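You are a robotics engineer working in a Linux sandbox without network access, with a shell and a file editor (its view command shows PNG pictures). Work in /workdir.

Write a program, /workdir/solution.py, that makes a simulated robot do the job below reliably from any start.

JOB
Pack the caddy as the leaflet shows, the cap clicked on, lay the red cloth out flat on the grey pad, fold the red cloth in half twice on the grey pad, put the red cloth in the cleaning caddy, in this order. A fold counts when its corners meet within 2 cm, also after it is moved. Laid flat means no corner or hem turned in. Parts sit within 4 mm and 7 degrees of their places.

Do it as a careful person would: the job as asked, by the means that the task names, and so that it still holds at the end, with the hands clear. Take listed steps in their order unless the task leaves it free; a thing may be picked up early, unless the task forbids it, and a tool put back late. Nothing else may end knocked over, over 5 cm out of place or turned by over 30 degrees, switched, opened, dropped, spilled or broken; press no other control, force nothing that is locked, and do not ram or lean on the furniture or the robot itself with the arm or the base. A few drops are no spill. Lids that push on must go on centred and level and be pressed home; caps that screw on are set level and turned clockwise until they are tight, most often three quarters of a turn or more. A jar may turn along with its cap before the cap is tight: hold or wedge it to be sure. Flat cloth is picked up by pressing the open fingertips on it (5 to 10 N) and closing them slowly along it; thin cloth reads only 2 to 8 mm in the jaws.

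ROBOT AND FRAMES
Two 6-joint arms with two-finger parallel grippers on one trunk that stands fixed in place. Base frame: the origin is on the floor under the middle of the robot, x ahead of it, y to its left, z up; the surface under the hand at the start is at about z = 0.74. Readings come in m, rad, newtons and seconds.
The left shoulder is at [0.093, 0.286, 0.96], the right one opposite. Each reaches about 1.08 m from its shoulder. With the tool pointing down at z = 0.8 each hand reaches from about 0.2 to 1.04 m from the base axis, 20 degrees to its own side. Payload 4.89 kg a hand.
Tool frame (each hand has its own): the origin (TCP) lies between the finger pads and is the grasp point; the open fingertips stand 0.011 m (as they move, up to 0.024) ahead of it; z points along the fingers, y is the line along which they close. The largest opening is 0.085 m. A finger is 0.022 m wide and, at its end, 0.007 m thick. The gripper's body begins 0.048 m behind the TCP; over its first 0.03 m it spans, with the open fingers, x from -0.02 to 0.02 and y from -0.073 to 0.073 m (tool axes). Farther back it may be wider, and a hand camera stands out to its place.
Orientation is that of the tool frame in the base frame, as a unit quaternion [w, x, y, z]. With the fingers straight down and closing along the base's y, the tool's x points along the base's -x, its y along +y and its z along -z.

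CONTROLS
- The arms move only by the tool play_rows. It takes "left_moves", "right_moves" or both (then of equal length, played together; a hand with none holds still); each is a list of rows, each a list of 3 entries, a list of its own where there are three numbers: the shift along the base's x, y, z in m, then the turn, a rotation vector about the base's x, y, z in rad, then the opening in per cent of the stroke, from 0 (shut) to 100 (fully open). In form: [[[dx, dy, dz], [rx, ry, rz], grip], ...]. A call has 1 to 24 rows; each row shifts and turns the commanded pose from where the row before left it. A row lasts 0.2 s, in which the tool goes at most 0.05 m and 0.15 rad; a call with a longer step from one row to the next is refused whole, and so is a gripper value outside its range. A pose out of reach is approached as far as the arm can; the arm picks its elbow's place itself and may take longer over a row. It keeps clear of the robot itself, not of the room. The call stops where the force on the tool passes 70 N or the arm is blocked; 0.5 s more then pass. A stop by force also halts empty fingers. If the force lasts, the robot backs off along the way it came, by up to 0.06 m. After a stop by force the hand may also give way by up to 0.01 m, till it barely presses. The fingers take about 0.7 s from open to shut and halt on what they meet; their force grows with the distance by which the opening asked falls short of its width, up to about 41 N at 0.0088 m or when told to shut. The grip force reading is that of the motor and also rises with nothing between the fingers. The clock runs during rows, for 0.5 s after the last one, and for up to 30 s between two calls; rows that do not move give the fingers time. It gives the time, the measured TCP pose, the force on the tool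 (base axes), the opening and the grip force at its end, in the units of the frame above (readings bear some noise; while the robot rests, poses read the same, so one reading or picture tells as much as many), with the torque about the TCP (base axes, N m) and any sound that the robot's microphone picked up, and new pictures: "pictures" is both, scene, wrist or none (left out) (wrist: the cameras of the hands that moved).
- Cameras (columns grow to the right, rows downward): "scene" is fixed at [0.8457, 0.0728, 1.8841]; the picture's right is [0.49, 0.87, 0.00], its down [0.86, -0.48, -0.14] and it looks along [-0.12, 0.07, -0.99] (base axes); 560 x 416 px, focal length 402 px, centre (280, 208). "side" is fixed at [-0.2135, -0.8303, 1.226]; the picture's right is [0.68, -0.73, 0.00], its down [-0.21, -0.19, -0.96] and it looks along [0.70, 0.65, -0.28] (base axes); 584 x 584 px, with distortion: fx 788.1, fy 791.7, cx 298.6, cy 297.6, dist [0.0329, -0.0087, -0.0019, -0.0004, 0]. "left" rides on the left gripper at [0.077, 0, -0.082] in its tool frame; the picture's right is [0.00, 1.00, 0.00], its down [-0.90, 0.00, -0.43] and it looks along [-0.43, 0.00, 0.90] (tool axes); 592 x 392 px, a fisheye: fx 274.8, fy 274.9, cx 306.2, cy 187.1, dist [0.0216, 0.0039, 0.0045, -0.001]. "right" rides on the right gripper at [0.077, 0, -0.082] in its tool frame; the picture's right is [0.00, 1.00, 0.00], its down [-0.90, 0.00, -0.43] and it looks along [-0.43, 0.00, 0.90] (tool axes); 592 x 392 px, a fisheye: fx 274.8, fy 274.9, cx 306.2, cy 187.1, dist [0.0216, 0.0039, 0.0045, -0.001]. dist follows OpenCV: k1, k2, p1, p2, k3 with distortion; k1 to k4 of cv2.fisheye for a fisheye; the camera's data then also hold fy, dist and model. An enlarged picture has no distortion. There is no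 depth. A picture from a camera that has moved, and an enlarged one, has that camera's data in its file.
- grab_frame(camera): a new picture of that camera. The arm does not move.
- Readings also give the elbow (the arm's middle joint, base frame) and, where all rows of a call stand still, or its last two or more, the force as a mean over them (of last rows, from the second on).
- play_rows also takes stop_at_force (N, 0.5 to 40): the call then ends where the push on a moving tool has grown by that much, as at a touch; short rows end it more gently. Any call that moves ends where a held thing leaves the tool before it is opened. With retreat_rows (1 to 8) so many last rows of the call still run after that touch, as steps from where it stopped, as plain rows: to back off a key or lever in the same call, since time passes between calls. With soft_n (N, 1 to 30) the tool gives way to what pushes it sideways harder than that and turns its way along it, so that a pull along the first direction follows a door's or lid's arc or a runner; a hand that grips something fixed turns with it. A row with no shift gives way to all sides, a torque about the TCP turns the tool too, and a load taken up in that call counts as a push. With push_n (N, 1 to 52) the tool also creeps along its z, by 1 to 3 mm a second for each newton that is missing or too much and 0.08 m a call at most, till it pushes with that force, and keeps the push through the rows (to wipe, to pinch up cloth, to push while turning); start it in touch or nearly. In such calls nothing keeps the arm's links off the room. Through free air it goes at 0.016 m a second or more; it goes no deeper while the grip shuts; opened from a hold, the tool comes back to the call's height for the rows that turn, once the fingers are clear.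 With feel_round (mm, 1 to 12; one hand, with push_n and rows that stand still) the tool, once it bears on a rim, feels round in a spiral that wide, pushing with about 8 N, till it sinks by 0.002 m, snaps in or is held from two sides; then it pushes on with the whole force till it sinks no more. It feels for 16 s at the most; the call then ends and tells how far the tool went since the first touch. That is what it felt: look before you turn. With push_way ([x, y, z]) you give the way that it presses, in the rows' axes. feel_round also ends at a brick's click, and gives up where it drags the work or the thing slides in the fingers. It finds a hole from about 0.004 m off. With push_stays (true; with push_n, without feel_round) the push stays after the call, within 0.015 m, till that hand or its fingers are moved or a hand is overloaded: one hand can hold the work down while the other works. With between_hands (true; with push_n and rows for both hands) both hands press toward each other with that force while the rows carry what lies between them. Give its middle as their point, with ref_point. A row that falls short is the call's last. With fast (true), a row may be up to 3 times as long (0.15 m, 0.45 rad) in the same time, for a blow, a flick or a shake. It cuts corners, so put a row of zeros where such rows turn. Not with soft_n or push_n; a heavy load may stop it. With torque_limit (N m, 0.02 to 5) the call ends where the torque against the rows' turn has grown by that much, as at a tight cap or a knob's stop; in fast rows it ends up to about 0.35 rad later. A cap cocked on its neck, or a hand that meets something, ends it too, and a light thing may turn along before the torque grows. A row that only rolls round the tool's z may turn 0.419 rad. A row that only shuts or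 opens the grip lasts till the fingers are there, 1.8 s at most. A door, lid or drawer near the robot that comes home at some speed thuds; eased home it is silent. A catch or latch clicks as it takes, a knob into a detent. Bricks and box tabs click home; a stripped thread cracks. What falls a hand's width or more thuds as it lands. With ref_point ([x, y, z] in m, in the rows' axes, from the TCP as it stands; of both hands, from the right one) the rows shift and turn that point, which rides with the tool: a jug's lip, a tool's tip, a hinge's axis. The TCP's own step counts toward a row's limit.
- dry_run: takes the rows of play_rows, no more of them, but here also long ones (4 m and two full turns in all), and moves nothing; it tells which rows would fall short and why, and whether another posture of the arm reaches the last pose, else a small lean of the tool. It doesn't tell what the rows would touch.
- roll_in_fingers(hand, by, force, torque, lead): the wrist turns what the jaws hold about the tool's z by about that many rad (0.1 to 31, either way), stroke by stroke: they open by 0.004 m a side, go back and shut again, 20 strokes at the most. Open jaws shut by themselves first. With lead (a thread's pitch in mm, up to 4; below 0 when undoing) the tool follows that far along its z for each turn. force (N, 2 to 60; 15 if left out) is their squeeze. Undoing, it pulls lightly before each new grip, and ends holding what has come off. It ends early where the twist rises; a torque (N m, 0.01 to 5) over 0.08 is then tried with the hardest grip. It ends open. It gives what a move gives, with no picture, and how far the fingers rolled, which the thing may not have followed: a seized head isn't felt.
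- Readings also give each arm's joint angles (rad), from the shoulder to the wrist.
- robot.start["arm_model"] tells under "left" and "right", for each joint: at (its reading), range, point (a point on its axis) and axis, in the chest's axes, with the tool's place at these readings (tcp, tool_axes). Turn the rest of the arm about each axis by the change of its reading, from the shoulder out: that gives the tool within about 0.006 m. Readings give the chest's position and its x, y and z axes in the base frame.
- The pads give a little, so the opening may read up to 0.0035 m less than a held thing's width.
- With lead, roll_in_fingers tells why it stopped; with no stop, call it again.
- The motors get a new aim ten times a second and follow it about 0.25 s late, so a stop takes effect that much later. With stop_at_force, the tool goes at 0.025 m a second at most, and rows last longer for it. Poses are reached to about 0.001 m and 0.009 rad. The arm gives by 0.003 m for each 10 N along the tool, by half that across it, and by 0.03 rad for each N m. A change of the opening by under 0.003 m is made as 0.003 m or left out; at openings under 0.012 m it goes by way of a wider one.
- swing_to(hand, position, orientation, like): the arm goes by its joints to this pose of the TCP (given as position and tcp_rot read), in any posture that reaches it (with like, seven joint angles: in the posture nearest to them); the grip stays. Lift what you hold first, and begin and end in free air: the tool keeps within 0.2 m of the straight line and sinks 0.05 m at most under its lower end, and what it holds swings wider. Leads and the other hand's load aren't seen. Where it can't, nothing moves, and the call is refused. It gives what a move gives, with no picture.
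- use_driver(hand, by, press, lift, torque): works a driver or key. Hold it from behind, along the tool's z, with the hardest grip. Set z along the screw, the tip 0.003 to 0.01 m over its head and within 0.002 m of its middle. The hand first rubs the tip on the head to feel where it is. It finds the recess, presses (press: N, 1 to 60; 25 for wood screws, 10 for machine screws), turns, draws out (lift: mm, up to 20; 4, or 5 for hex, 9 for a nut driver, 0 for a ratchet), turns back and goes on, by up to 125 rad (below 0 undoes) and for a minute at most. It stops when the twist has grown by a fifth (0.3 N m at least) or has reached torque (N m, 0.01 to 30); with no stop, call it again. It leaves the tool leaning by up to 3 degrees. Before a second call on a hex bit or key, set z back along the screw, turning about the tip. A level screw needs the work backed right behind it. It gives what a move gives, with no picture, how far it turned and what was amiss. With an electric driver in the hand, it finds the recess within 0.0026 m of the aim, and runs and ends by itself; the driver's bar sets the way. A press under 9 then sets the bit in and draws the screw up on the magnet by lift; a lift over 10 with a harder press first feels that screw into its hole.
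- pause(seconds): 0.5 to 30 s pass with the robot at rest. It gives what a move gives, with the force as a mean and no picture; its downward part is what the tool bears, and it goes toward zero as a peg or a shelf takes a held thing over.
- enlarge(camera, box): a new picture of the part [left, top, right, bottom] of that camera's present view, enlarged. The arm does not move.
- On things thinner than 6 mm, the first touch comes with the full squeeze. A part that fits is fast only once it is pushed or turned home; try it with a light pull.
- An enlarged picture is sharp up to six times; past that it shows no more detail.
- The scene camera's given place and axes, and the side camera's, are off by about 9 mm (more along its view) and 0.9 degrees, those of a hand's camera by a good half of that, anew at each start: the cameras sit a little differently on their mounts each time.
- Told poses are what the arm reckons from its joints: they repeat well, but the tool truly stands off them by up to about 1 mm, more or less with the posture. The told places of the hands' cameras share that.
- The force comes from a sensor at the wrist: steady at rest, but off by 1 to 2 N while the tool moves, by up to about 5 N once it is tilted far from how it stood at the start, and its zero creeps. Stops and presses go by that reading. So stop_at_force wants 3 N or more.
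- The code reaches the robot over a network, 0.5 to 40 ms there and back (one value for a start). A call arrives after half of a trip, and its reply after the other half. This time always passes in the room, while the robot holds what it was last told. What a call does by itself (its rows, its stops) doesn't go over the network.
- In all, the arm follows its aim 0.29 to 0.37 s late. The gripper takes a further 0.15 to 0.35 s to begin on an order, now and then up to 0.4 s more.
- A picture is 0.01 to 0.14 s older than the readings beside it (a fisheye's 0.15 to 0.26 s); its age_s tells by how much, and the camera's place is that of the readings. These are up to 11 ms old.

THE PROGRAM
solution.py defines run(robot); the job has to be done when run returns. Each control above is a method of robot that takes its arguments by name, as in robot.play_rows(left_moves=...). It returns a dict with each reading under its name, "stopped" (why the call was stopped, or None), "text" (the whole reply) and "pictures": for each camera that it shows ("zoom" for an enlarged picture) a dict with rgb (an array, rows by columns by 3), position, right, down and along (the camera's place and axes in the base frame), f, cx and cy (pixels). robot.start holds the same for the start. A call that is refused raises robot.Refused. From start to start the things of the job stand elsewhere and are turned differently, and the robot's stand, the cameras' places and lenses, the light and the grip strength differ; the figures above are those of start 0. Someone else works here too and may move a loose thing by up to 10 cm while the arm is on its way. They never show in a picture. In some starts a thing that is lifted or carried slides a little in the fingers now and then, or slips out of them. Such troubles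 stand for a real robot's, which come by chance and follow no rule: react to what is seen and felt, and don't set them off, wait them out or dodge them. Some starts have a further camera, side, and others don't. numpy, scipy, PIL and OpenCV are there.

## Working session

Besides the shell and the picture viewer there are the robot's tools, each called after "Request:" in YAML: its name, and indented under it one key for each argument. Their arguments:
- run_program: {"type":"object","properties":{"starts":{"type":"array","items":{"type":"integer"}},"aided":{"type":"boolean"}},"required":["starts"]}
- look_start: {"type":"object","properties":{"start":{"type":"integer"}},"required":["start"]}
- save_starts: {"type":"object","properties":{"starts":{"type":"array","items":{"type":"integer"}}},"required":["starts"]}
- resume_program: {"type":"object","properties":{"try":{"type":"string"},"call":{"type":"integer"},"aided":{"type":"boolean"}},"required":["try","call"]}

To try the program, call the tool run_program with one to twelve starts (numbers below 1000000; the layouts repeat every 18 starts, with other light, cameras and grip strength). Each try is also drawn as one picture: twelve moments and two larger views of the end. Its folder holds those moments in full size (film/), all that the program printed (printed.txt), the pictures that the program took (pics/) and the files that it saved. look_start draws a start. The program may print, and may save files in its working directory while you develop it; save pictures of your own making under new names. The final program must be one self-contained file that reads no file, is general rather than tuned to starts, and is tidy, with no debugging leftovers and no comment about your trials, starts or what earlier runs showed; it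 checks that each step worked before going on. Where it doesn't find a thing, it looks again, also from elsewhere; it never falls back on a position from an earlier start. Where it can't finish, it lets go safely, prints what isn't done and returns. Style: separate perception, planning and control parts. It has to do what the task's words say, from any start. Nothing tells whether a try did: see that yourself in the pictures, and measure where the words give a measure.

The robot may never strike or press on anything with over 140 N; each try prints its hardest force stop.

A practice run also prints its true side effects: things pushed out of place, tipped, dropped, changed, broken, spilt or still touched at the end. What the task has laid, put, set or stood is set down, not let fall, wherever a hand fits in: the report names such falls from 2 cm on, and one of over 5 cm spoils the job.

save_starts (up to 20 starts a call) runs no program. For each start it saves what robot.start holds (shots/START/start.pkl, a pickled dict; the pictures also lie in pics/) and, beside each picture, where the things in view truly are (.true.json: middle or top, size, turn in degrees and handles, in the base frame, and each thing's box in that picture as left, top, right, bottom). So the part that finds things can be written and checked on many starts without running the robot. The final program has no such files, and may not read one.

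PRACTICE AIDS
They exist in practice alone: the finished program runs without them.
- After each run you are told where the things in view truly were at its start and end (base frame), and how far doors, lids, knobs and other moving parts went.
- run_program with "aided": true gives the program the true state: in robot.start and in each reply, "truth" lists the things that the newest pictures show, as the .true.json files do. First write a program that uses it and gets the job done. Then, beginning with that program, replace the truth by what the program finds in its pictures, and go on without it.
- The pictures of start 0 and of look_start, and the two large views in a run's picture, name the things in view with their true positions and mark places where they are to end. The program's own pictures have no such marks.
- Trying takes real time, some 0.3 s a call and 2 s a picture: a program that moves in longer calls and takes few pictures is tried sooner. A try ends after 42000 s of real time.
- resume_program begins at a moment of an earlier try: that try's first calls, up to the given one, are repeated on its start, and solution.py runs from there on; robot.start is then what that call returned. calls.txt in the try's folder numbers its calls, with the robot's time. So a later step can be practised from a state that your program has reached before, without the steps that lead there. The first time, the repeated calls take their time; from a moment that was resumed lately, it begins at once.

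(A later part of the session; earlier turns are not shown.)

```bash
cd /workdir/dev/src; cat 30_fixtures.py 35_parts.py
```

```text
# ======================================================================================
# Perception: the pad, the caddy and the leaflet
# ======================================================================================

TABLE_HEIGHT = 0.74
WORK_AREA = ((0.9, 0.0, TABLE_HEIGHT), (0.9, 1.7))


def best_rectangle(plan, inside, around, size, yaws):
    """The level pose of a rectangle that is full of one mask and ringed by another."""
    reach = int(np.hypot(*size) / 2 / plan.step) + 8
    grid = np.stack(np.meshgrid(*[np.arange(-reach, reach + 1)] * 2), -1) * plan.step
    best = (-1.0, None)
    for yaw in yaws:
        beyond = (np.abs(grid @ turn(UP * yaw)[:2, :2]) - np.array(size) / 2).max(-1)
        body, ring = beyond < 0, (beyond > 0) & (beyond < 0.015)
        score = sum(share * cv2.filter2D(mask.astype(np.float32), -1,
                                         (kernel / kernel.sum()).astype(np.float32),
                                         borderType=cv2.BORDER_CONSTANT)
                    for share, mask, kernel in ((0.6, inside, body), (0.4, around, ring)))
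        _, top, _, cell = cv2.minMaxLoc(score)
        if top > best[0]:
            best = (top, Pose(plan.point(cell), turn(UP * yaw)))
    return best


class Pad:
    """The grey pad; its frame lies in the middle of its top."""

    SIDE, THICKNESS = 0.356, 0.004

    @classmethod
    def edges(cls, eye):
        edges = Edges.frame(np.zeros(3), [cls.SIDE] * 2, NOT_GREEN, 0.008)
        flank_shows = ((eye - edges.points) * edges.outward).sum(1) > 0
        edges.points[flank_shows, 2] = -cls.THICKNESS
        return edges

    @classmethod
    def spot(cls, view):
        plan = Plan(*WORK_AREA, 0.005)
        colours = Colours(plan.picture(view))
        score, pose = best_rectangle(plan, colours.dark & plan.seen(view), colours.green,
                                     [cls.SIDE] * 2, np.radians(np.arange(-45, 45, 3)))
        return pose.raised(cls.THICKNESS) if score > 0.6 else None


def calibrate(pad, views, pad_doubt):
    """Fits the pad's pose, and the way each camera sits on its mount, to views of the pad.

    Returns the pose and, for each view, the share of the pad's outline that fits."""
    cameras = list({v.camera.name: v.camera for v in views}.values())
    before = {c.name: c.correction for c in cameras}
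    doubt = np.concatenate([pad_doubt * np.array([1, 1, 0.2, 4])] + [
        [0.004] * 3 + [0.008] * 3 if c.name in HANDS else [0.01] * 3 + [0.02] * 3 for c in cameras])

    def unpack(x):
        return (pad.nudged(np.array([x[0], x[1], x[2], 0, 0, x[3]])),
                {c.name: before[c.name].nudged(x[4 + 6 * i:10 + 6 * i])
                 for i, c in enumerate(cameras)})

    def misses(x):
        pose, corrections = unpack(x)
        return np.concatenate([m.misses(pose, m.view.told @ corrections[m.view.camera.name])
                               for m in matches])

    x, pose = np.zeros(len(doubt)), pad
    for reach in (0.022, 0.014, 0.008, 0.004, 0.003):
        matches = [Matches(v, pose, Pad.edges(pose.inverse().apply(v.pose.p)), reach) for v in views]
        x = solve(misses, doubt, x, 0.4 * reach)
        pose, corrections = unpack(x)
        for camera in cameras:
            camera.correction = corrections[camera.name]
    return pose, [(np.abs(m.misses(pose)) < 0.0012).sum() / max(m.tried, 1) for m in matches]


def aim_camera(view, seen, true):
    """Turns the view's camera on its mount so that what it saw at one point lies at another."""
    a, b = (unit(view.pose.inverse().apply(p)) for p in (seen, true))
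    view.camera.correction = view.camera.correction @ Pose(np.zeros(3), turn(np.cross(a, b)))


class Caddy:
    """The caddy; its frame lies under its middle, with x toward the block of sockets."""

    SIZE, BLOCK, HEIGHT = (0.28, 0.224), 0.07, 0.042
    WALL, WALL_HEIGHT, FLOOR, SOCKET_DEPTH = 0.007, 0.028, 0.006, 0.034
    TRAY_MIDDLE = np.array([-0.031, 0.0, FLOOR])
    ROUND_SOCKET = np.array([0.105, 0.068, HEIGHT])
    WIDE_SOCKET = np.array([0.105, -0.003, HEIGHT])
    SMALL_SOCKET = np.array([0.105, -0.072, HEIGHT])

    @classmethod
    def edges(cls, eye):
        edges = (Edges.ring(cls.ROUND_SOCKET, 0.022, BRIGHT, inward=True)
                 + Edges.frame(cls.WIDE_SOCKET, (0.047, 0.027), BRIGHT, 0.003, inward=True)
                 + Edges.frame(cls.SMALL_SOCKET, (0.018, 0.018), BRIGHT, 0.002, inward=True))
        top = Edges.frame(np.array([0.105, 0.0, cls.HEIGHT]), (cls.BLOCK, cls.SIZE[1]), WOODEN)
        top = top.only((top.outward[:, 0] > -0.5) & (((eye - top.points) * top.outward).sum(1) < 0))
        foot = Edges.frame(np.zeros(3), cls.SIZE, WOODEN, 0.008)
        return edges + top + foot.only(((eye - foot.points) * foot.outward).sum(1) > 0.02)

    @classmethod
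    def spot(cls, view, table):
        plan = Plan(at_height(WORK_AREA[0], table + 0.025), WORK_AREA[1], 0.005)
        colours = Colours(plan.picture(view))
        score, pose = best_rectangle(plan, colours.wood, ~colours.wood, cls.SIZE,
                                     np.radians(np.arange(-90, 90, 4)))
        if score < 0.65:
            return None
        guesses = [Pose(at_height(pose.p, table), pose.R @ turn(UP * a)) for a in (0, math.pi)]
        return max((cls.refine(g, [view], 0.02) for g in guesses), key=lambda fit: fit[1])[0]

    @classmethod
    def refine(cls, pose, views, reach=0.005):
        return fit_pose(cls, pose, views, [reach, reach, 0.0007, 0, 0, 4 * reach],
                        [r for r in (0.02, 0.01, 0.005, 0.0025, 0.0015) if r <= reach])

    @classmethod
    def boxes(cls, pose):
        (length, width), wall, high = cls.SIZE, cls.WALL, cls.WALL_HEIGHT
        shapes = [((0.105, 0, cls.HEIGHT / 2), (cls.BLOCK, width, cls.HEIGHT)),
                  (((wall - length) / 2, 0, high / 2), (wall, width, high)),
                  ((0, (width - wall) / 2, high / 2), (length, wall, high)),
                  ((0, (wall - width) / 2, high / 2), (length, wall, high))]
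        return [Box(pose @ Pose(middle), size) for middle, size in shapes]


def spot_leaflet(view, pad):
    """A box round the leaflet, which leans back from its lower edge behind the pad."""
    plan = Plan(pad.apply([0.3, 0.0, -Pad.THICKNESS]), (0.4, 1.1), 0.004)
    colours = Colours(plan.picture(view))
    white = colours.grey & (colours.level > 1.45 * np.median(colours.level[colours.green]))
    white = cv2.morphologyEx(white.astype(np.uint8), cv2.MORPH_CLOSE, np.ones((3, 3)))
    labels, count = ndimage.label(white)
    sizes = np.bincount(labels.ravel(), minlength=2)[1:]
    foot, yaw, width = pad.apply([Pad.SIDE / 2, 0.0, 0.0]), 0.0, 0.7
    if count and sizes.max() * plan.step ** 2 > 0.01:
        sheet = labels == 1 + sizes.argmax()
        rows = np.flatnonzero(sheet.any(1))
        front = plan.point(np.column_stack([sheet[rows].argmax(1), rows]))
        best = 0
        for angle in np.radians(np.arange(-35, 36, 1.0)):
            depth = front @ heading(angle)
            near = depth < np.sort(depth)[4] + 0.007
            if near.sum() > max(best, 40):
                best, side = near.sum(), front[near] @ heading(angle + math.pi / 2)
                foot = (np.sort(depth)[4] * heading(angle)
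                        + (side.min() + side.max()) / 2 * heading(angle + math.pi / 2))
                yaw, width = angle, np.ptp(side) + 0.02
    leaning = Pose(at_height(foot, plan.z), turn(UP * yaw) @ turn([0.0, 0.55, 0.0]))
    return Box(leaning @ Pose([0.05, 0.0, 0.16]), (0.1, width, 0.38))


def spot_table(view, table):
    """The outline of the green table, as far as the view shows it."""
    plan = Plan(at_height(WORK_AREA[0], table), WORK_AREA[1], 0.005)
    green = Colours(plan.picture(view)).green & plan.seen(view)
    green = cv2.morphologyEx(green.astype(np.uint8), cv2.MORPH_OPEN, np.ones((5, 5)))
    labels, _ = ndimage.label(green)
    large = np.flatnonzero(np.bincount(labels.ravel()) * plan.step ** 2 > 0.02)
    return ConvexHull(plan.points[np.isin(labels, large) & (labels > 0)][:, :2]).equations


def within(outline, points, margin=0.0):
    return (np.asarray(points)[..., :2] @ outline[:, :2].T + outline[:, 2] < margin).all(-1)


def spot_heap(view, table, outline):
    """A box round the cloth, however it lies."""
    plan = Plan(at_height(WORK_AREA[0], table + 0.015), WORK_AREA[1], 0.005)
    pink = Colours(plan.picture(view)).pink & plan.seen(view) & within(outline, plan.points)
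    labels, _ = ndimage.label(cv2.morphologyEx(pink.astype(np.uint8), cv2.MORPH_CLOSE, np.ones((5, 5))))
    sizes = np.bincount(labels.ravel(), minlength=2)[1:]
    if sizes.max() * plan.step ** 2 < 0.005:
        return None
    cells = np.argwhere(labels == 1 + sizes.argmax())[:, ::-1].astype(np.float32)
    middle, size, angle = cv2.minAreaRect(cells)
    return Box(Pose(at_height(plan.point(middle), table + 0.03), turn(UP * math.radians(angle))),
               np.append(np.array(size) * plan.step, 0.06))
# ======================================================================================
# Perception: the loose parts
# ======================================================================================

def lathe(*profile):
    """Corners of a solid of revolution about z, from pairs of radius and height."""
    angles = np.arange(32) * math.pi / 16
    return [[r * math.cos(a), r * math.sin(a), z] for r, z in profile for a in angles]


def brick(x, y, z):
    return list(itertools.product(x, y, z))


class Piece:
    """A convex piece of a part, of one colour; joined names the faces that others cover."""

    def __init__(self, corners, colour, tint=None, joined=(), label=(1.0, 1.0)):
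        hull = ConvexHull(corners)
        self.corners, self.colour, self.tint, self.label = hull.points, colour, tint, label
        self.faces = hull.equations
        self.planes = np.unique(hull.equations.round(7), axis=0)
        self.bare = ~(self.faces[:, :3] @ np.reshape(joined, (-1, 3)).T > 0.999).any(1)
        self.face, slot = np.divmod(np.arange(3 * len(self.faces)), 3)
        self.neighbour = hull.neighbors[self.face, slot]
        self.apex, self.a, self.b = (hull.points[hull.simplices[self.face, (slot + k) % 3]]
                                     for k in range(3))

    def entry(self, eye, rays):
        """How far each ray runs from the eye to this piece; infinity where it misses."""
        height = self.planes[:, :3] @ eye + self.planes[:, 3]
        slope = rays @ self.planes[:, :3].T
        slope[np.abs(slope) < 1e-9] = 1e-9
        reach = -height / slope
        enters = np.where(slope < 0, reach, 0.0).max(1)
        return np.where(enters < np.where(slope > 0, reach, np.inf).min(1), enters, np.inf)

    def outline(self, eye):
        """Edges round the faces that show from the eye."""
        shown = self.bare & (self.faces[:, :3] @ eye + self.faces[:, 3] > 0)
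        rim = np.flatnonzero(shown[self.face] & ~shown[self.neighbour])
        lengths = np.linalg.norm(self.b[rim] - self.a[rim], axis=1)
        counts = np.ceil(lengths / 0.003).astype(int)
        share = np.concatenate([[]] + [(np.arange(n) + 0.5) / n for n in counts])[:, None]
        a, b, apex = (np.repeat(v[rim], counts, axis=0) for v in (self.a, self.b, self.apex))
        along = (b - a) / np.repeat(lengths, counts)[:, None]
        out = (a - apex) - along * ((a - apex) * along).sum(1, keepdims=True)
        points = a + share * (b - a)
        edges = Edges(points, along, out / np.linalg.norm(out, axis=1, keepdims=True), self.tint)
        return edges.only(~self.labelled(points))

    def labelled(self, points):
        return (points[:, 2] > self.label[0]) & (points[:, 2] < self.label[1])


class Part:
    """A loose part; its frame lies in its middle, and z points up when it is in its place.

    rests lists the part's axes that can point up as it lies or stands, the wanted one first;
    grips lists (point, closing axis, width, squeeze) for the fingers; twins lists the turns that
    leave it as it is, or is None for a round part."""

    def __init__(self, name, pieces, rests, grips, twins):
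        self.name, self.pieces, self.grips = name, pieces, grips
        self.round = twins is None
        self.twins = [turn(UP * k * math.pi / 12) for k in range(24)] if self.round else twins
        self.corners = np.vstack([p.corners for p in pieces])
        self.size = np.ptp(self.corners, axis=0)
        self.rests = [turn(unit(np.cross(up, UP) + [1e-9, 0, 0]) * math.acos(up[2])) for up in rests]
        self.key = pieces[0].colour
        grid = np.stack(np.meshgrid(*[np.linspace(-s / 2 + 0.006, s / 2 - 0.006, max(2, int(s / 0.011)))
                                      for s in self.size]), -1).reshape(-1, 3)
        depth = np.max([-(grid @ p.planes[:, :3].T + p.planes[:, 3]).max(1) for p in pieces], axis=0)
        self.balls = np.column_stack([grid, np.full(len(grid), 0.007)])[depth > -0.003]

    def resting(self, R, point, level):
        """The pose in which the part, turned by R, rests on this level over the point."""
        return Pose(at_height(point, level - (self.corners @ R[2]).min()), R)

    def lowest(self, pose):
        return pose.p[2] + (self.corners @ pose.R[2]).min()

    def boxes(self, pose):
        return [Box(pose @ Pose((p.corners.min(0) + p.corners.max(0)) / 2),
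                    np.ptp(p.corners, axis=0), self.round) for p in self.pieces]

    def nearest_twin(self, pose, like):
        """The pose that looks like the first and is turned most like the second."""
        if self.round:
            tilt = np.cross(like.R[:, 2], pose.R[:, 2])
            angle = math.atan2(np.linalg.norm(tilt), like.R[:, 2] @ pose.R[:, 2])
            return Pose(pose.p, turn(unit(tilt + 1e-9 * like.R[:, 0]) * angle) @ like.R)
        return Pose(pose.p, max((pose.R @ t for t in self.twins),
                                key=lambda R: np.trace(R.T @ like.R)))

    def offset(self, pose, other):
        """How far (m, rad) the part is from one pose to the other."""
        return (np.linalg.norm(pose.p - other.p),
                np.linalg.norm(turn_between(self.nearest_twin(pose, other).R, other.R)))

    def balls_at(self, pose):
        return np.column_stack([pose.apply(self.balls[:, :3]), self.balls[:, 3]])

    def first_hits(self, eye, rays):
        """The piece that each ray meets first (-1 for none), and how far away."""
        reach = np.array([p.entry(eye, rays) for p in self.pieces])
        return np.where(np.isfinite(reach.min(0)), reach.argmin(0), -1), reach.min(0)

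    def edges(self, eye):
        edges = Edges()
        for piece in self.pieces:
            if piece.tint is None:
                continue
            outline = piece.outline(eye)
            if not len(outline.points):
                continue
            away = outline.points - eye
            distance = np.linalg.norm(away, axis=1)
            rays = away / distance[:, None]
            _, reach = self.first_hits(eye, rays)
            aside = np.cross(rays, outline.along)
            aside *= (np.sign((aside * outline.outward).sum(1))
                      / (np.linalg.norm(aside, axis=1) + 1e-9))[:, None]
            behind, _ = self.first_hits(eye, away + 0.0015 * aside)
            alike = np.array([p.colour == piece.colour for p in self.pieces] + [False])[behind]
            edges += outline.only((reach > distance - 0.001) & ~alike)
        return edges


BOTTLE = Part("mister bottle",
              [Piece(lathe((0.021, -0.063), (0.021, 0.0242), (0.0177, 0.0298), (0.012, 0.0366)),
                     "blue", BLUISH, [UP], label=(-0.033, 0.018)),
               Piece(lathe((0.011, 0.0366), (0.011, 0.0488)), "white", WHITISH, [-UP]),
               Piece(lathe((0.0067, 0.0488), (0.0067, 0.063)), "white", WHITISH, [-UP])],
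              [(0, 0, 1), (1, 0, 0)], [((0, 0, 0.012), (0, 1, 0), 0.042, 0.008)], None)
CAP = Part("mister cap", [Piece(lathe((0.0145, -0.016), (0.0145, 0.016)), "white", WHITISH)],
           [(0, 0, 1), (1, 0, 0)], [((0, 0, 0.002), (0, 1, 0), 0.029, 0.006)], None)
ERASER = Part("felt eraser",
              [Piece(brick((-0.0082, 0.0082), (-0.0225, 0.0225), (-0.0425, 0.0425)), "yellow",
                     YELLOWISH, [(1, 0, 0), (-1, 0, 0)])]
              + [Piece(brick((s * 0.0082, s * 0.0123), (-0.0225, 0.0225), (-0.0425, 0.0425)), "dark")
                 for s in (1, -1)],
              [(0, 0, 1), (0, 1, 0), (1, 0, 0)],
              [((0, 0, 0.026), (1, 0, 0), 0.025, 0.014), ((0, 0, 0.026), (0, 1, 0), 0.045, 0.02)],
              [np.diag(d) for d in ((1, 1, 1), (-1, -1, 1), (1, -1, -1), (-1, 1, -1))])
BRUSH = Part("dusting brush",
             [Piece(brick((-0.008, 0.008), (-0.008, 0.008), (-0.0675, 0.0095)), "red", REDDISH, [UP]),
              Piece(brick((-0.0175, 0.0175), (-0.008, 0.008), (0.0095, 0.029)), "grey"),
              Piece(brick((-0.018, 0.018), (-0.007, 0.007), (0.029, 0.0675)), "wood", WOODEN, [-UP])],
             [(0, 1, 0), (1, 0, 0)],
             [((0, 0, 0.018), (1, 0, 0), 0.035, 0.008), ((0, 0, 0.018), (0, 1, 0), 0.016, 0.008)],
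             [np.diag(d) for d in ((1, 1, 1), (-1, -1, 1))])
PARTS = (BOTTLE, CAP, ERASER, BRUSH)


class Patch:
    """A sparse grid of a view's pixels round a point, against which poses of a part are scored."""

    def __init__(self, view, point, radius, count=44):
        half = radius / view.pixel_size(point)
        steps = np.linspace(-half, half, count)
        grid = np.round(view.project(point) + np.stack(np.meshgrid(steps, steps), -1)).astype(int)
        self.shape, self.view = grid.shape[:2], view
        self.pixels = np.clip(grid.reshape(-1, 2), 0, view.lens.size - 1)
        self.rays = view.rays(grid.reshape(-1, 2))
        self.seen = view.shows(view.pose.p + self.rays * np.linalg.norm(point - view.pose.p))

    def mask(self, colour):
        return getattr(self.view.colours, colour)[self.pixels[:, 1], self.pixels[:, 0]] & self.seen

    def paint(self, part, pose):
        """For each pixel, the piece of the part that should show there; -1 for none, -2 for a label."""
        eye, rays = pose.inverse().apply(self.view.pose.p), self.rays @ pose.R
        pieces, reach = part.first_hits(eye, rays)
        first = np.flatnonzero(pieces == 0)
        pieces[first[part.pieces[0].labelled(eye + rays[first] * reach[first, None])]] = -2
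        return pieces

    def likeness(self, part, pose):
        """0 to 1: how well the colours bear out the part at this pose."""
        pieces = self.paint(part, pose)
        shown = (pieces >= 0) & self.seen
        key = self.mask(part.key)
        if ((pieces == 0) & self.seen).sum() < 4:
            return 0.0
        near = ndimage.binary_dilation((pieces != -1).reshape(self.shape), iterations=4).ravel()
        stray = (key & near & (pieces == -1)).sum()
        right = sum((self.mask("grey" if p.colour in ("white", "dark") else p.colour)
                     & (pieces == i)).sum() for i, p in enumerate(part.pieces))
        own = (key & (pieces == 0)).sum() / (((pieces == 0) & self.seen).sum() + stray)
        in_view = min(1.0, 3.0 * shown.sum() / (pieces >= 0).sum())
        return in_view * (0.5 * own + 0.5 * right / (shown.sum() + stray))


def colour_blobs(view, colour, outline):
    """Middles (pixels) of the patches of one colour that lie over the table, largest first."""
    least, bridge = {"white": (0.015, 0.0), "red": (0.009, 0.0), "blue": (0.004, 0.05),
                     "yellow": (0.003, 0.004)}[colour]
    level = TABLE_HEIGHT + 0.02
    pixel = view.pixel_size(view.on_level(view.lens.size / 2.0, level))
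    mask = getattr(view.colours, colour).astype(np.uint8)
    mask = cv2.morphologyEx(mask, cv2.MORPH_OPEN, np.ones((max(2, int(least / pixel)),) * 2))
    labels, count = ndimage.label(cv2.dilate(mask, np.ones((1 + int(bridge / pixel),) * 2)))
    blobs = []
    for index, window in enumerate(ndimage.find_objects(labels), 1):
        rows, columns = np.nonzero((labels[window] == index) & (mask[window] > 0))
        middle = np.array([columns.mean() + window[1].start, rows.mean() + window[0].start])
        point = view.on_level(middle, level)
        area = len(rows) * view.pixel_size(point) ** 2
        if 1.2e-4 < area < 8e-3 and view.shows([point])[0] and within(outline, point, 0.02):
            blobs.append((area, middle))
    return [middle for _, middle in sorted(blobs, key=lambda b: -b[0])]


def refine_part(part, pose, views, doubt=(0.01, 0.01, 0.0008, 0.002, 0.002, 0.3), axes=np.eye(3),
                reaches=(0.01, 0.005, 0.0025, 0.0015)):
    """The pose near this one that fits the views best, and a score for it (0 to 1)."""
    pose, share = fit_pose(part, pose, views, doubt, reaches, axes)
    patches = [Patch(view, pose.p, 0.6 * part.size.max() + 0.012) for view in views]
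    return pose, 0.6 * max(patch.likeness(part, pose) for patch in patches) + 0.4 * share


def spot_part(part, view, outline, level_at):
    """The resting pose of the part that fits the view best, and its score (0 to 1)."""
    best = (None, 0.0)
    for middle in colour_blobs(view, part.key, outline)[:8]:
        guesses = []
        for number, rest in enumerate(part.rests):
            anchor = view.on_level(middle, part.resting(rest, UP, TABLE_HEIGHT).p[2])
            level = level_at(anchor)
            patch = Patch(view, anchor, part.size.max() * (0.9 if part is BRUSH else 0.75) + 0.01, 36)
            half_turn = part is ERASER or part is CAP
            yaws = [0.0] if part.round and not number else np.arange(0, 6.28 / (1 + half_turn), 0.3927)
            for yaw in yaws:
                pose = part.resting(turn(UP * yaw) @ rest, anchor, level)
                drawn = patch.pixels[patch.paint(part, pose) == 0]
                if len(drawn):
                    pose = pose.shifted(view.on_level(middle, pose.p[2])
                                        - view.on_level(drawn.mean(0), pose.p[2]))
                    guesses.append((patch.likeness(part, pose) - 0.04 * number, number, pose))
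        for likeness, number, pose in sorted(guesses, key=lambda g: -g[0])[:5]:
            if likeness > 0.3:
                pose, score = refine_part(part, pose, [view])
                if within(outline, pose.p):
                    best = max(best, (pose, score - 0.04 * number), key=lambda b: b[1])
        if best[1] > 0.8:
            break
    return best
```

```bash
cd /workdir/dev/src; cat 50_kin.py 55_room.py 57_grasps.py
```

```text
# ======================================================================================
# Planning: what the arms reach and what they would touch
# ======================================================================================

def finger_reach(gap):
    """How far the fingertips stand ahead of the TCP at this opening."""
    return 0.024 - 0.013 * (min(gap, STROKE) / STROKE) ** 2.4


@functools.lru_cache(maxsize=64)
def hand_balls(gap):
    """Balls (x, y, z, radius) that fill the gripper and its camera, in tool axes."""
    tip, side = finger_reach(gap), gap / 2
    balls = [(0.0, 0.0, z, 0.041) for z in (-0.095, -0.13, -0.17, -0.21, -0.25)]
    balls += [(0.084, 0.0, -0.095, 0.024), (0.055, 0.0, -0.11, 0.014), (-0.04, 0.0, -0.085, 0.02),
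              (0.0, 0.0, -0.068, 0.022)]
    for y in (1, -1):
        for x in (0.006, -0.006):
            balls += [(x, y * (side + 0.004), tip - back, 0.005) for back in (0.005, 0.014)]
        balls += [(0.0, y * (side + 0.007), tip - 0.03, 0.012),
                  (0.0, y * (side + 0.014), tip - 0.05, 0.017),
                  (0.0, y * (0.034 + side * 0.5), -0.055, 0.02),
                  (0.0, y * 0.048, -0.08, 0.022)]
    return np.array(balls)


def placed_balls(tool, gap):
    balls = hand_balls(round(gap, 3))
    return np.column_stack([tool.apply(balls[:, :3]), balls[:, 3]])


def ball_gap(a, b):
    """The least free distance between two sets of balls."""
    if not len(a) or not len(b):
        return 1.0
    return float((cdist(a[:, :3], b[:, :3]) - a[:, 3:] - b[:, 3]).min())


class ArmModel:
    """Closed-form posture of one arm for a tool pose, with the elbow up."""

    def __init__(self, model, chest):
        point, axis = np.array(model["point"]), np.array(model["axis"])
        across = unit(axis[1])
        in_plane = np.eye(3) - np.outer(across, across)
        self.base = chest + point[0]
        self.offset = (point[5] - point[0]) @ across
        self.upper = np.linalg.norm(in_plane @ (point[3] - point[1]))
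        self.fore = np.linalg.norm(in_plane @ (point[4] - point[3]))
        self.link = abs((point[6] - point[5]) @ unit(axis[5]))
        self.hand = abs((np.array(model["tcp"]) - point[5]) @ unit(axis[6]))
        self.roll_limit = model["range"][6][1]

    def wrist(self, pose):
        """The wrist's place, its link's direction, the axis across the arm, the forearm's end."""
        ax, ay, az = pose.R[:, 2]
        wrist = pose.p - self.hand * pose.R[:, 2] - self.base
        radius = max(math.hypot(wrist[0], wrist[1]), abs(self.offset) + 1e-3)
        swing = bearing(wrist) - math.asin(self.offset / radius)
        cx, cy = -math.sin(swing), math.cos(swing)
        link = np.array([-az * cy, az * cx, ax * cy - ay * cx])
        across = np.array([cx, cy, 0.0])
        return wrist, link, across, wrist - self.link * unit(link) - self.offset * across

    def posture(self, pose):
        """Spare length of the arm (m), roll of the wrist, its bend off the singular pose."""
        _, link, _, joint = self.wrist(pose)
        roll = math.atan2(link @ pose.R[:, 1], -link @ pose.R[:, 0])
        return self.upper + self.fore - np.linalg.norm(joint), roll, np.linalg.norm(link)

    def roll(self, pose):
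        return self.posture(pose)[1]

    def reaches(self, pose, spare=0.012):
        left, roll, bend = self.posture(pose)
        return spare < left < 0.55 and abs(roll) < self.roll_limit - 0.05 and bend > 0.35

    def balls(self, pose, gap):
        """Balls that fill the hand, the wrist and the arm."""
        wrist, link, across, joint = self.wrist(pose)
        link = unit(link)
        span = min(np.linalg.norm(joint), self.upper + self.fore - 1e-6)
        along = (span ** 2 + self.upper ** 2 - self.fore ** 2) / (2 * span)
        elbow = unit(joint) * along + np.cross(unit(joint), across) * math.sqrt(
            max(self.upper ** 2 - along ** 2, 0.0))
        inward = self.offset * across
        bend = wrist - self.link * link
        links = ((wrist, bend - 0.02 * link, 0.042, 4), (bend, joint - 0.15 * inward, 0.042, 5),
                 (joint, elbow, 0.045, 9), (elbow, elbow + inward * 1.1, 0.062, 4),
                 (elbow + inward, inward, 0.06, 7))
        parts = [np.column_stack([np.linspace(a, b, n) + self.base, np.full(n, r)])
                 for a, b, r, n in links]
        return np.vstack([placed_balls(pose, gap)] + parts)

    def rolled(self, point, along, roll):
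        """The pose at this point, with the fingers along this direction and the wrist at this roll."""
        link = unit(self.wrist(Pose(point, np.column_stack([along] * 3)))[1])
        x = -math.cos(roll) * link - math.sin(roll) * np.cross(along, link)
        return Pose(point, np.column_stack([x, np.cross(along, x), along]))

    def drawn_in(self, pose, least=0.0):
        """The pose, shifted toward the arm's base by that much or as far as it takes to reach it."""
        spare, roll, _ = self.posture(pose)
        if spare > 0.006 and not least:
            return pose
        inward = unit(at_height(self.base - pose.p, 0.0))
        for shift in np.arange(least, 0.5, 0.01):
            near = self.rolled(pose.p + shift * inward, pose.R[:, 2], roll)
            if self.posture(near)[0] > 0.006:
                break
        return near

    def outward(self, point):
        """The heading in which the hand points when the arm stretches to this point."""
        away = np.asarray(point)[:2] - self.base[:2]
        return bearing(away) - 0.5 * math.asin(self.offset / np.linalg.norm(away))

    def easy_pose(self, point, yaw=None, least=0.0, spare=0.02):
        """The most upright pose at this point that the arm reaches."""
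        yaw = self.outward(point) if yaw is None else yaw
        for lean in np.arange(least, 1.45, 0.03):
            pose = Pose(point, tool_axes(yaw, lean))
            if self.reaches(pose, spare):
                return pose
        return None
class Room:
    """What stands where, as far as it is known."""

    SEATS = {part: Pose(socket + UP * (middle - Caddy.SOCKET_DEPTH), turn(UP * math.pi / 2))
             for part, socket, middle in ((BOTTLE, Caddy.ROUND_SOCKET, 0.063),
                                          (CAP, Caddy.ROUND_SOCKET, 0.116),
                                          (ERASER, Caddy.WIDE_SOCKET, 0.0425),
                                          (BRUSH, Caddy.SMALL_SOCKET, 0.0675))}

    def __init__(self):
        self.pad = self.caddy = self.leaflet = self.heap = self.outline = None
        self.loose = {}
        self.packed = set()

    @property
    def table(self):
        return self.pad.p[2] - Pad.THICKNESS

    def seat(self, part):
        return self.caddy @ self.SEATS[part]

    def level_at(self, points):
        """Height of the table, the pad or the caddy's floor under the points."""
        level = np.where((np.abs(self.pad.inverse().apply(points)[..., :2]) < Pad.SIDE / 2).all(-1),
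                         self.pad.p[2], self.table)
        if self.caddy is None:
            return level
        inside = np.abs(self.caddy.inverse().apply(points)[..., :2]) < np.array(Caddy.SIZE) / 2
        return np.where(inside.all(-1), self.table + Caddy.FLOOR, level)

    def part_boxes(self, without=None):
        poses = {**self.loose, **{part: self.seat(part) for part in self.packed}}
        return [box for part, pose in poses.items() if part is not without
                for box in part.boxes(pose)]

    def boxes(self, without=None, cloth=True):
        """All that stands up from the table."""
        return (self.part_boxes(without) + ([] if self.caddy is None else Caddy.boxes(self.caddy))
                + [box for box in (self.leaflet, self.heap if cloth else None) if box is not None])


def glide(arm, a, b):
    """Close poses from a to b, along which the wrist stays inside its range."""
    tilt = np.cross(a.R[:, 2], b.R[:, 2])
    tilt = unit(tilt) * math.atan2(np.linalg.norm(tilt), a.R[:, 2] @ b.R[:, 2])
    first, last = arm.roll(a), arm.roll(b)

    def between(count):
        return [arm.rolled(a.p + t * (b.p - a.p), turn(t * tilt) @ a.R[:, 2], first + t * (last - first))
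                for t in np.arange(count + 1) / count]

    rough = between(8)
    swing = max(np.linalg.norm(turn_between(p.R, q.R)) for p, q in zip(rough, rough[1:])) * 8
    return between(max(1, math.ceil(np.linalg.norm(b.p - a.p) / 0.038), math.ceil(swing / 0.125)))[1:]


def plan_route(arm, start, goal, gap, room, other_arm, load=None):
    """A path from start to goal that keeps clear and low; load is (part, its pose in the tool)."""
    boxes = Boxes(room.boxes(without=load and load[0]))

    def clearance(pose):
        balls = arm.balls(pose, gap)
        if load:
            balls = np.vstack([balls, load[0].balls_at(pose @ load[1])])
        return min(boxes.gap(balls), (balls[:, 2] - balls[:, 3]).min() - room.pad.p[2],
                   ball_gap(balls, other_arm) - 0.01)

    def lifted(pose, height):
        return arm.drawn_in(Pose(at_height(pose.p, height), pose.R))

    def least_height(pose, margin):
        return next((z for z in np.arange(pose.p[2], 1.3, 0.015)
                     if clearance(lifted(pose, z)) > margin), np.inf)

    def route(track, margin):
        """The track, raised over what is in its way."""
        needs = [min(margin, at_start + 0.25 * np.linalg.norm(q.p - start.p),
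                     at_goal + 0.25 * np.linalg.norm(q.p - goal.p)) for q in track]
        heights = np.array([least_height(q, need) for q, need in zip(track, needs)])
        if not np.isfinite(heights).all():
            return None
        bumps = np.where(heights > [q.p[2] for q in track], heights, 0.0)
        apart = np.abs(np.subtract.outer(*[np.arange(len(track))] * 2))
        heights = np.maximum(heights, (bumps - 0.025 * np.maximum(apart - 1, 0)).max(1))
        path = [start] + [lifted(q, z) for q, z in zip(track, heights)] + [goal]
        needs = [at_start] + needs + [at_goal]
        for a, b, need in zip(path, path[1:], np.minimum(needs[:-1], needs[1:])):
            if not arm.reaches(b, 0.003) or clearance(a.toward(b, 0.5)) < min(need, 0.012) - 0.002:
                return None
        return [b for a, b in zip(path, path[1:])
                if np.linalg.norm(b.p - a.p) + np.abs(b.R - a.R).max() > 1e-4] or [goal]

    at_start, at_goal = clearance(start) - 0.002, clearance(goal) - 0.002
    direct = [start] + glide(arm, start, goal)
    hubs = [arm.drawn_in(direct[len(direct) // 2], inward) for inward in (0.12, 0.25)]
    tracks = [direct] + [[start] + glide(arm, start, hub) + glide(arm, hub, goal) for hub in hubs]
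    for margin in (0.028, 0.012):
        routes = []
        for track in tracks:
            routes += filter(None, [route(track, margin)])
            if routes and not load:
                break
        if routes:
            return min(routes, key=lambda r: sum(q.p[2] - room.table for q in r))
    raise Trouble("no free way for the hand")


def plan_look(arm, mount, target, distance, room, yaws=(0.0, 0.6, -0.6, 1.2, -1.2), leans=None):
    """A pose from which the hand's camera looks at the target from this far; None if there is none."""
    boxes = Boxes(room.boxes())
    for lean in np.arange(-0.2, 0.9, 0.1) if leans is None else leans:
        for yaw in yaws:
            R = tool_axes(arm.outward(target) + yaw, lean)
            pose = Pose(target - R @ (distance * mount.R[:, 2] + mount.p), R)
            if arm.reaches(pose, 0.02) and boxes.gap(arm.balls(pose, STROKE)) > 0.035:
                return pose
    return None
# ======================================================================================
# Planning: grasps, and the moves that take a part to its seat
# ======================================================================================

STAND_OFF = 0.07
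CAMERA_AXIS = unit([-0.43, 0.0, 0.9])


def backed_off(tool, distance):
    return tool.shifted(-distance * tool.R[:, 2])


class Grasp:
    """Where the tool is in a part's frame; depth is how far the fingertips pass the grip point."""

    def __init__(self, tool, width, squeeze, depth):
        self.tool, self.width, self.depth = tool, width, depth
        self.opening, self.closing = min(width + 0.02, STROKE), width - squeeze
        side, tip = width / 2 + 0.007, finger_reach(width)
        self.fingertips = np.array(brick((-0.011, 0.011), (-side, side), (tip,)))

    @classmethod
    def all_of(cls, part):
        grasps, shape = [], Boxes(part.boxes(Pose(np.zeros(3))))
        for point, axis, width, squeeze in part.grips:
            for angle, depth in itertools.product(np.radians(np.arange(0, 360, 10)),
                                                  (0.019, 0.013, 0.008, 0.003, -0.001)):
                along = turn(angle * np.array(axis)) @ -UP
                tool = Pose(np.array(point) - along * (finger_reach(width) - depth),
                            np.column_stack([np.cross(axis, along), axis, along]))
                grasp = cls(tool, width, squeeze, depth)
                if shape.gap(placed_balls(tool, grasp.opening)) > 0.003:
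                    grasps.append(grasp)
        return grasps


class Transfer:
    """One hand takes a part from one pose to another; each is the twin that the grasp refers to."""

    def __init__(self, hand, grasp, source, target, cost):
        self.hand, self.grasp, self.source, self.target, self.cost = hand, grasp, source, target, cost


class PartPlanner:
    """Finds the hands and grasps that take one part to its seat, by way of the pad if need be."""

    def __init__(self, part, arms, room):
        self.part, self.arms, self.room = part, arms, room
        self.grasps = Grasp.all_of(part)

    def cost(self, arm, grasp, tool, hard, soft):
        """How awkward it is to hold the part with the tool at this pose; None where it cannot be."""
        if tool.R[2, 2] > -0.3 or abs(tool.R[2, 1]) > 0.14 or not arm.reaches(tool):
            return None
        spare, roll, _ = arm.posture(tool)
        if abs(roll) > arm.roll_limit - 0.25:
            return None
        tips = tool.apply(grasp.fingertips)
        ground = (tips[:, 2] - self.room.level_at(tips)).min()
        if ground < 0.0015 or not (arm.reaches(backed_off(tool, STAND_OFF), 0.008)
                                   and arm.reaches(tool.raised(0.055), 0.008)):
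            return None
        balls = arm.balls(tool, grasp.opening)
        body = balls[(balls[:, :3] - tool.p) @ tool.R[:, 2] < -0.02]
        swept = np.vstack([balls, placed_balls(backed_off(tool, 0.035), grasp.opening),
                           placed_balls(backed_off(tool, STAND_OFF), grasp.opening)])
        free = min(hard.gap(swept), (body[:, 2] - body[:, 3]).min() - self.room.pad.p[2])
        if free < 0.003:
            return None
        slant = math.acos(-tool.R[2] @ CAMERA_AXIS)
        return (0.5 * math.acos(-tool.R[2, 2]) ** 2 + 0.25 * slant ** 2 + 0.03 * roll ** 2
                + 60 * max(0.02 - free, 0) + 30 * max(0.035 - spare, 0)
                + 10 * np.clip(0.01 - soft.gap(swept), 0, 0.04)
                + 30 * (0.019 - grasp.depth) + 60 * max(0.004 - ground, 0) + 3 * abs(tool.R[2, 1]))

    def holds(self, pose):
        """For each hand and grasp that can hold the part at this pose: the cost and the best twin."""
        hard = Boxes(self.room.boxes(without=self.part, cloth=False))
        soft = Boxes([self.room.heap] if self.room.heap else [])
        options = {}
        for hand, arm in self.arms.items():
            if np.linalg.norm(pose.p - arm.base) > 1.16:
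                continue
            for twin in (Pose(pose.p, pose.R @ t) for t in self.part.twins):
                for grasp in self.grasps:
                    cost = self.cost(arm, grasp, twin @ grasp.tool, hard, soft)
                    if cost is not None and cost < options.get((hand, grasp), (np.inf,))[0]:
                        options[hand, grasp] = (cost, twin)
        return options

    def relay_point(self):
        """A free place on the pad that both hands reach."""
        boxes = Boxes(self.room.boxes(without=self.part))
        points = self.room.pad.apply(brick(np.arange(-0.1, 0.11, 0.02), np.arange(-0.1, 0.11, 0.02), (0,)))
        farthest = np.max([np.linalg.norm(points - arm.base, axis=1) for arm in self.arms.values()], axis=0)
        return points[np.argmin(farthest - 3 * np.minimum(boxes.distances(points + 0.02 * UP), 0.11))]

    def first_transfer(self, pose):
        """The first move of the cheapest sequence from this pose to the seat."""
        places = [pose, self.room.seat(self.part)]
        options = [self.holds(p) for p in places]
        point = self.relay_point()
        for number, rest in enumerate([None] + self.part.rests[:2]):
            if rest is not None:
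                alike = self.part.round and rest[2, 2] > 0.9
                stops = [self.part.resting(turn(UP * yaw) @ rest, point, point[2])
                         for yaw in ([0.0] if alike else np.radians(np.arange(0, 360, 30)))]
                options += [self.holds(stop) for stop in stops]
            transfer, total = self.cheapest(options)
            if transfer and (number or total < 4.5):
                return transfer
        raise Trouble("no hand can take the %s where it is" % self.part.name)

    @staticmethod
    def cheapest(options):
        """Shortest way from the first place to the second: its first move, and its cost."""
        def link(a, b):
            key = min(a.keys() & b.keys(), key=lambda k: a[k][0] + b[k][0], default=None)
            return key and Transfer(*key, a[key][1], b[key][1], 2.0 + a[key][0] + b[key][0])

        queue, done, order = [(0.0, 0, 0, None)], set(), itertools.count(1)
        while queue:
            total, _, place, first = heapq.heappop(queue)
            if place == 1:
                return first, total
            if place not in done:
                done.add(place)
                for other in set(range(len(options))) - done:
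                    move = link(options[place], options[other])
                    if move:
                        heapq.heappush(queue, (total + move.cost, next(order), other, first or move))
        return None, np.inf

    def resting_place(self, hand, grasp):
        """Where on the pad this hand can set the part down, as it holds it."""
        point, options = self.relay_point(), []
        hard = Boxes(self.room.boxes(without=self.part, cloth=False))
        for (number, rest), twin, yaw in itertools.product(
                enumerate(self.part.rests), self.part.twins, np.radians(np.arange(0, 360, 30))):
            pose = self.part.resting(turn(UP * yaw) @ rest @ twin, point, point[2] + 0.002)
            cost = self.cost(self.arms[hand], grasp, pose @ grasp.tool, hard, Boxes([]))
            if cost is not None:
                options.append((cost + number, pose.raised(-0.002)))
        if not options:
            raise Trouble("there is no place to set the %s down" % self.part.name)
        return min(options, key=lambda option: option[0])[1]
```

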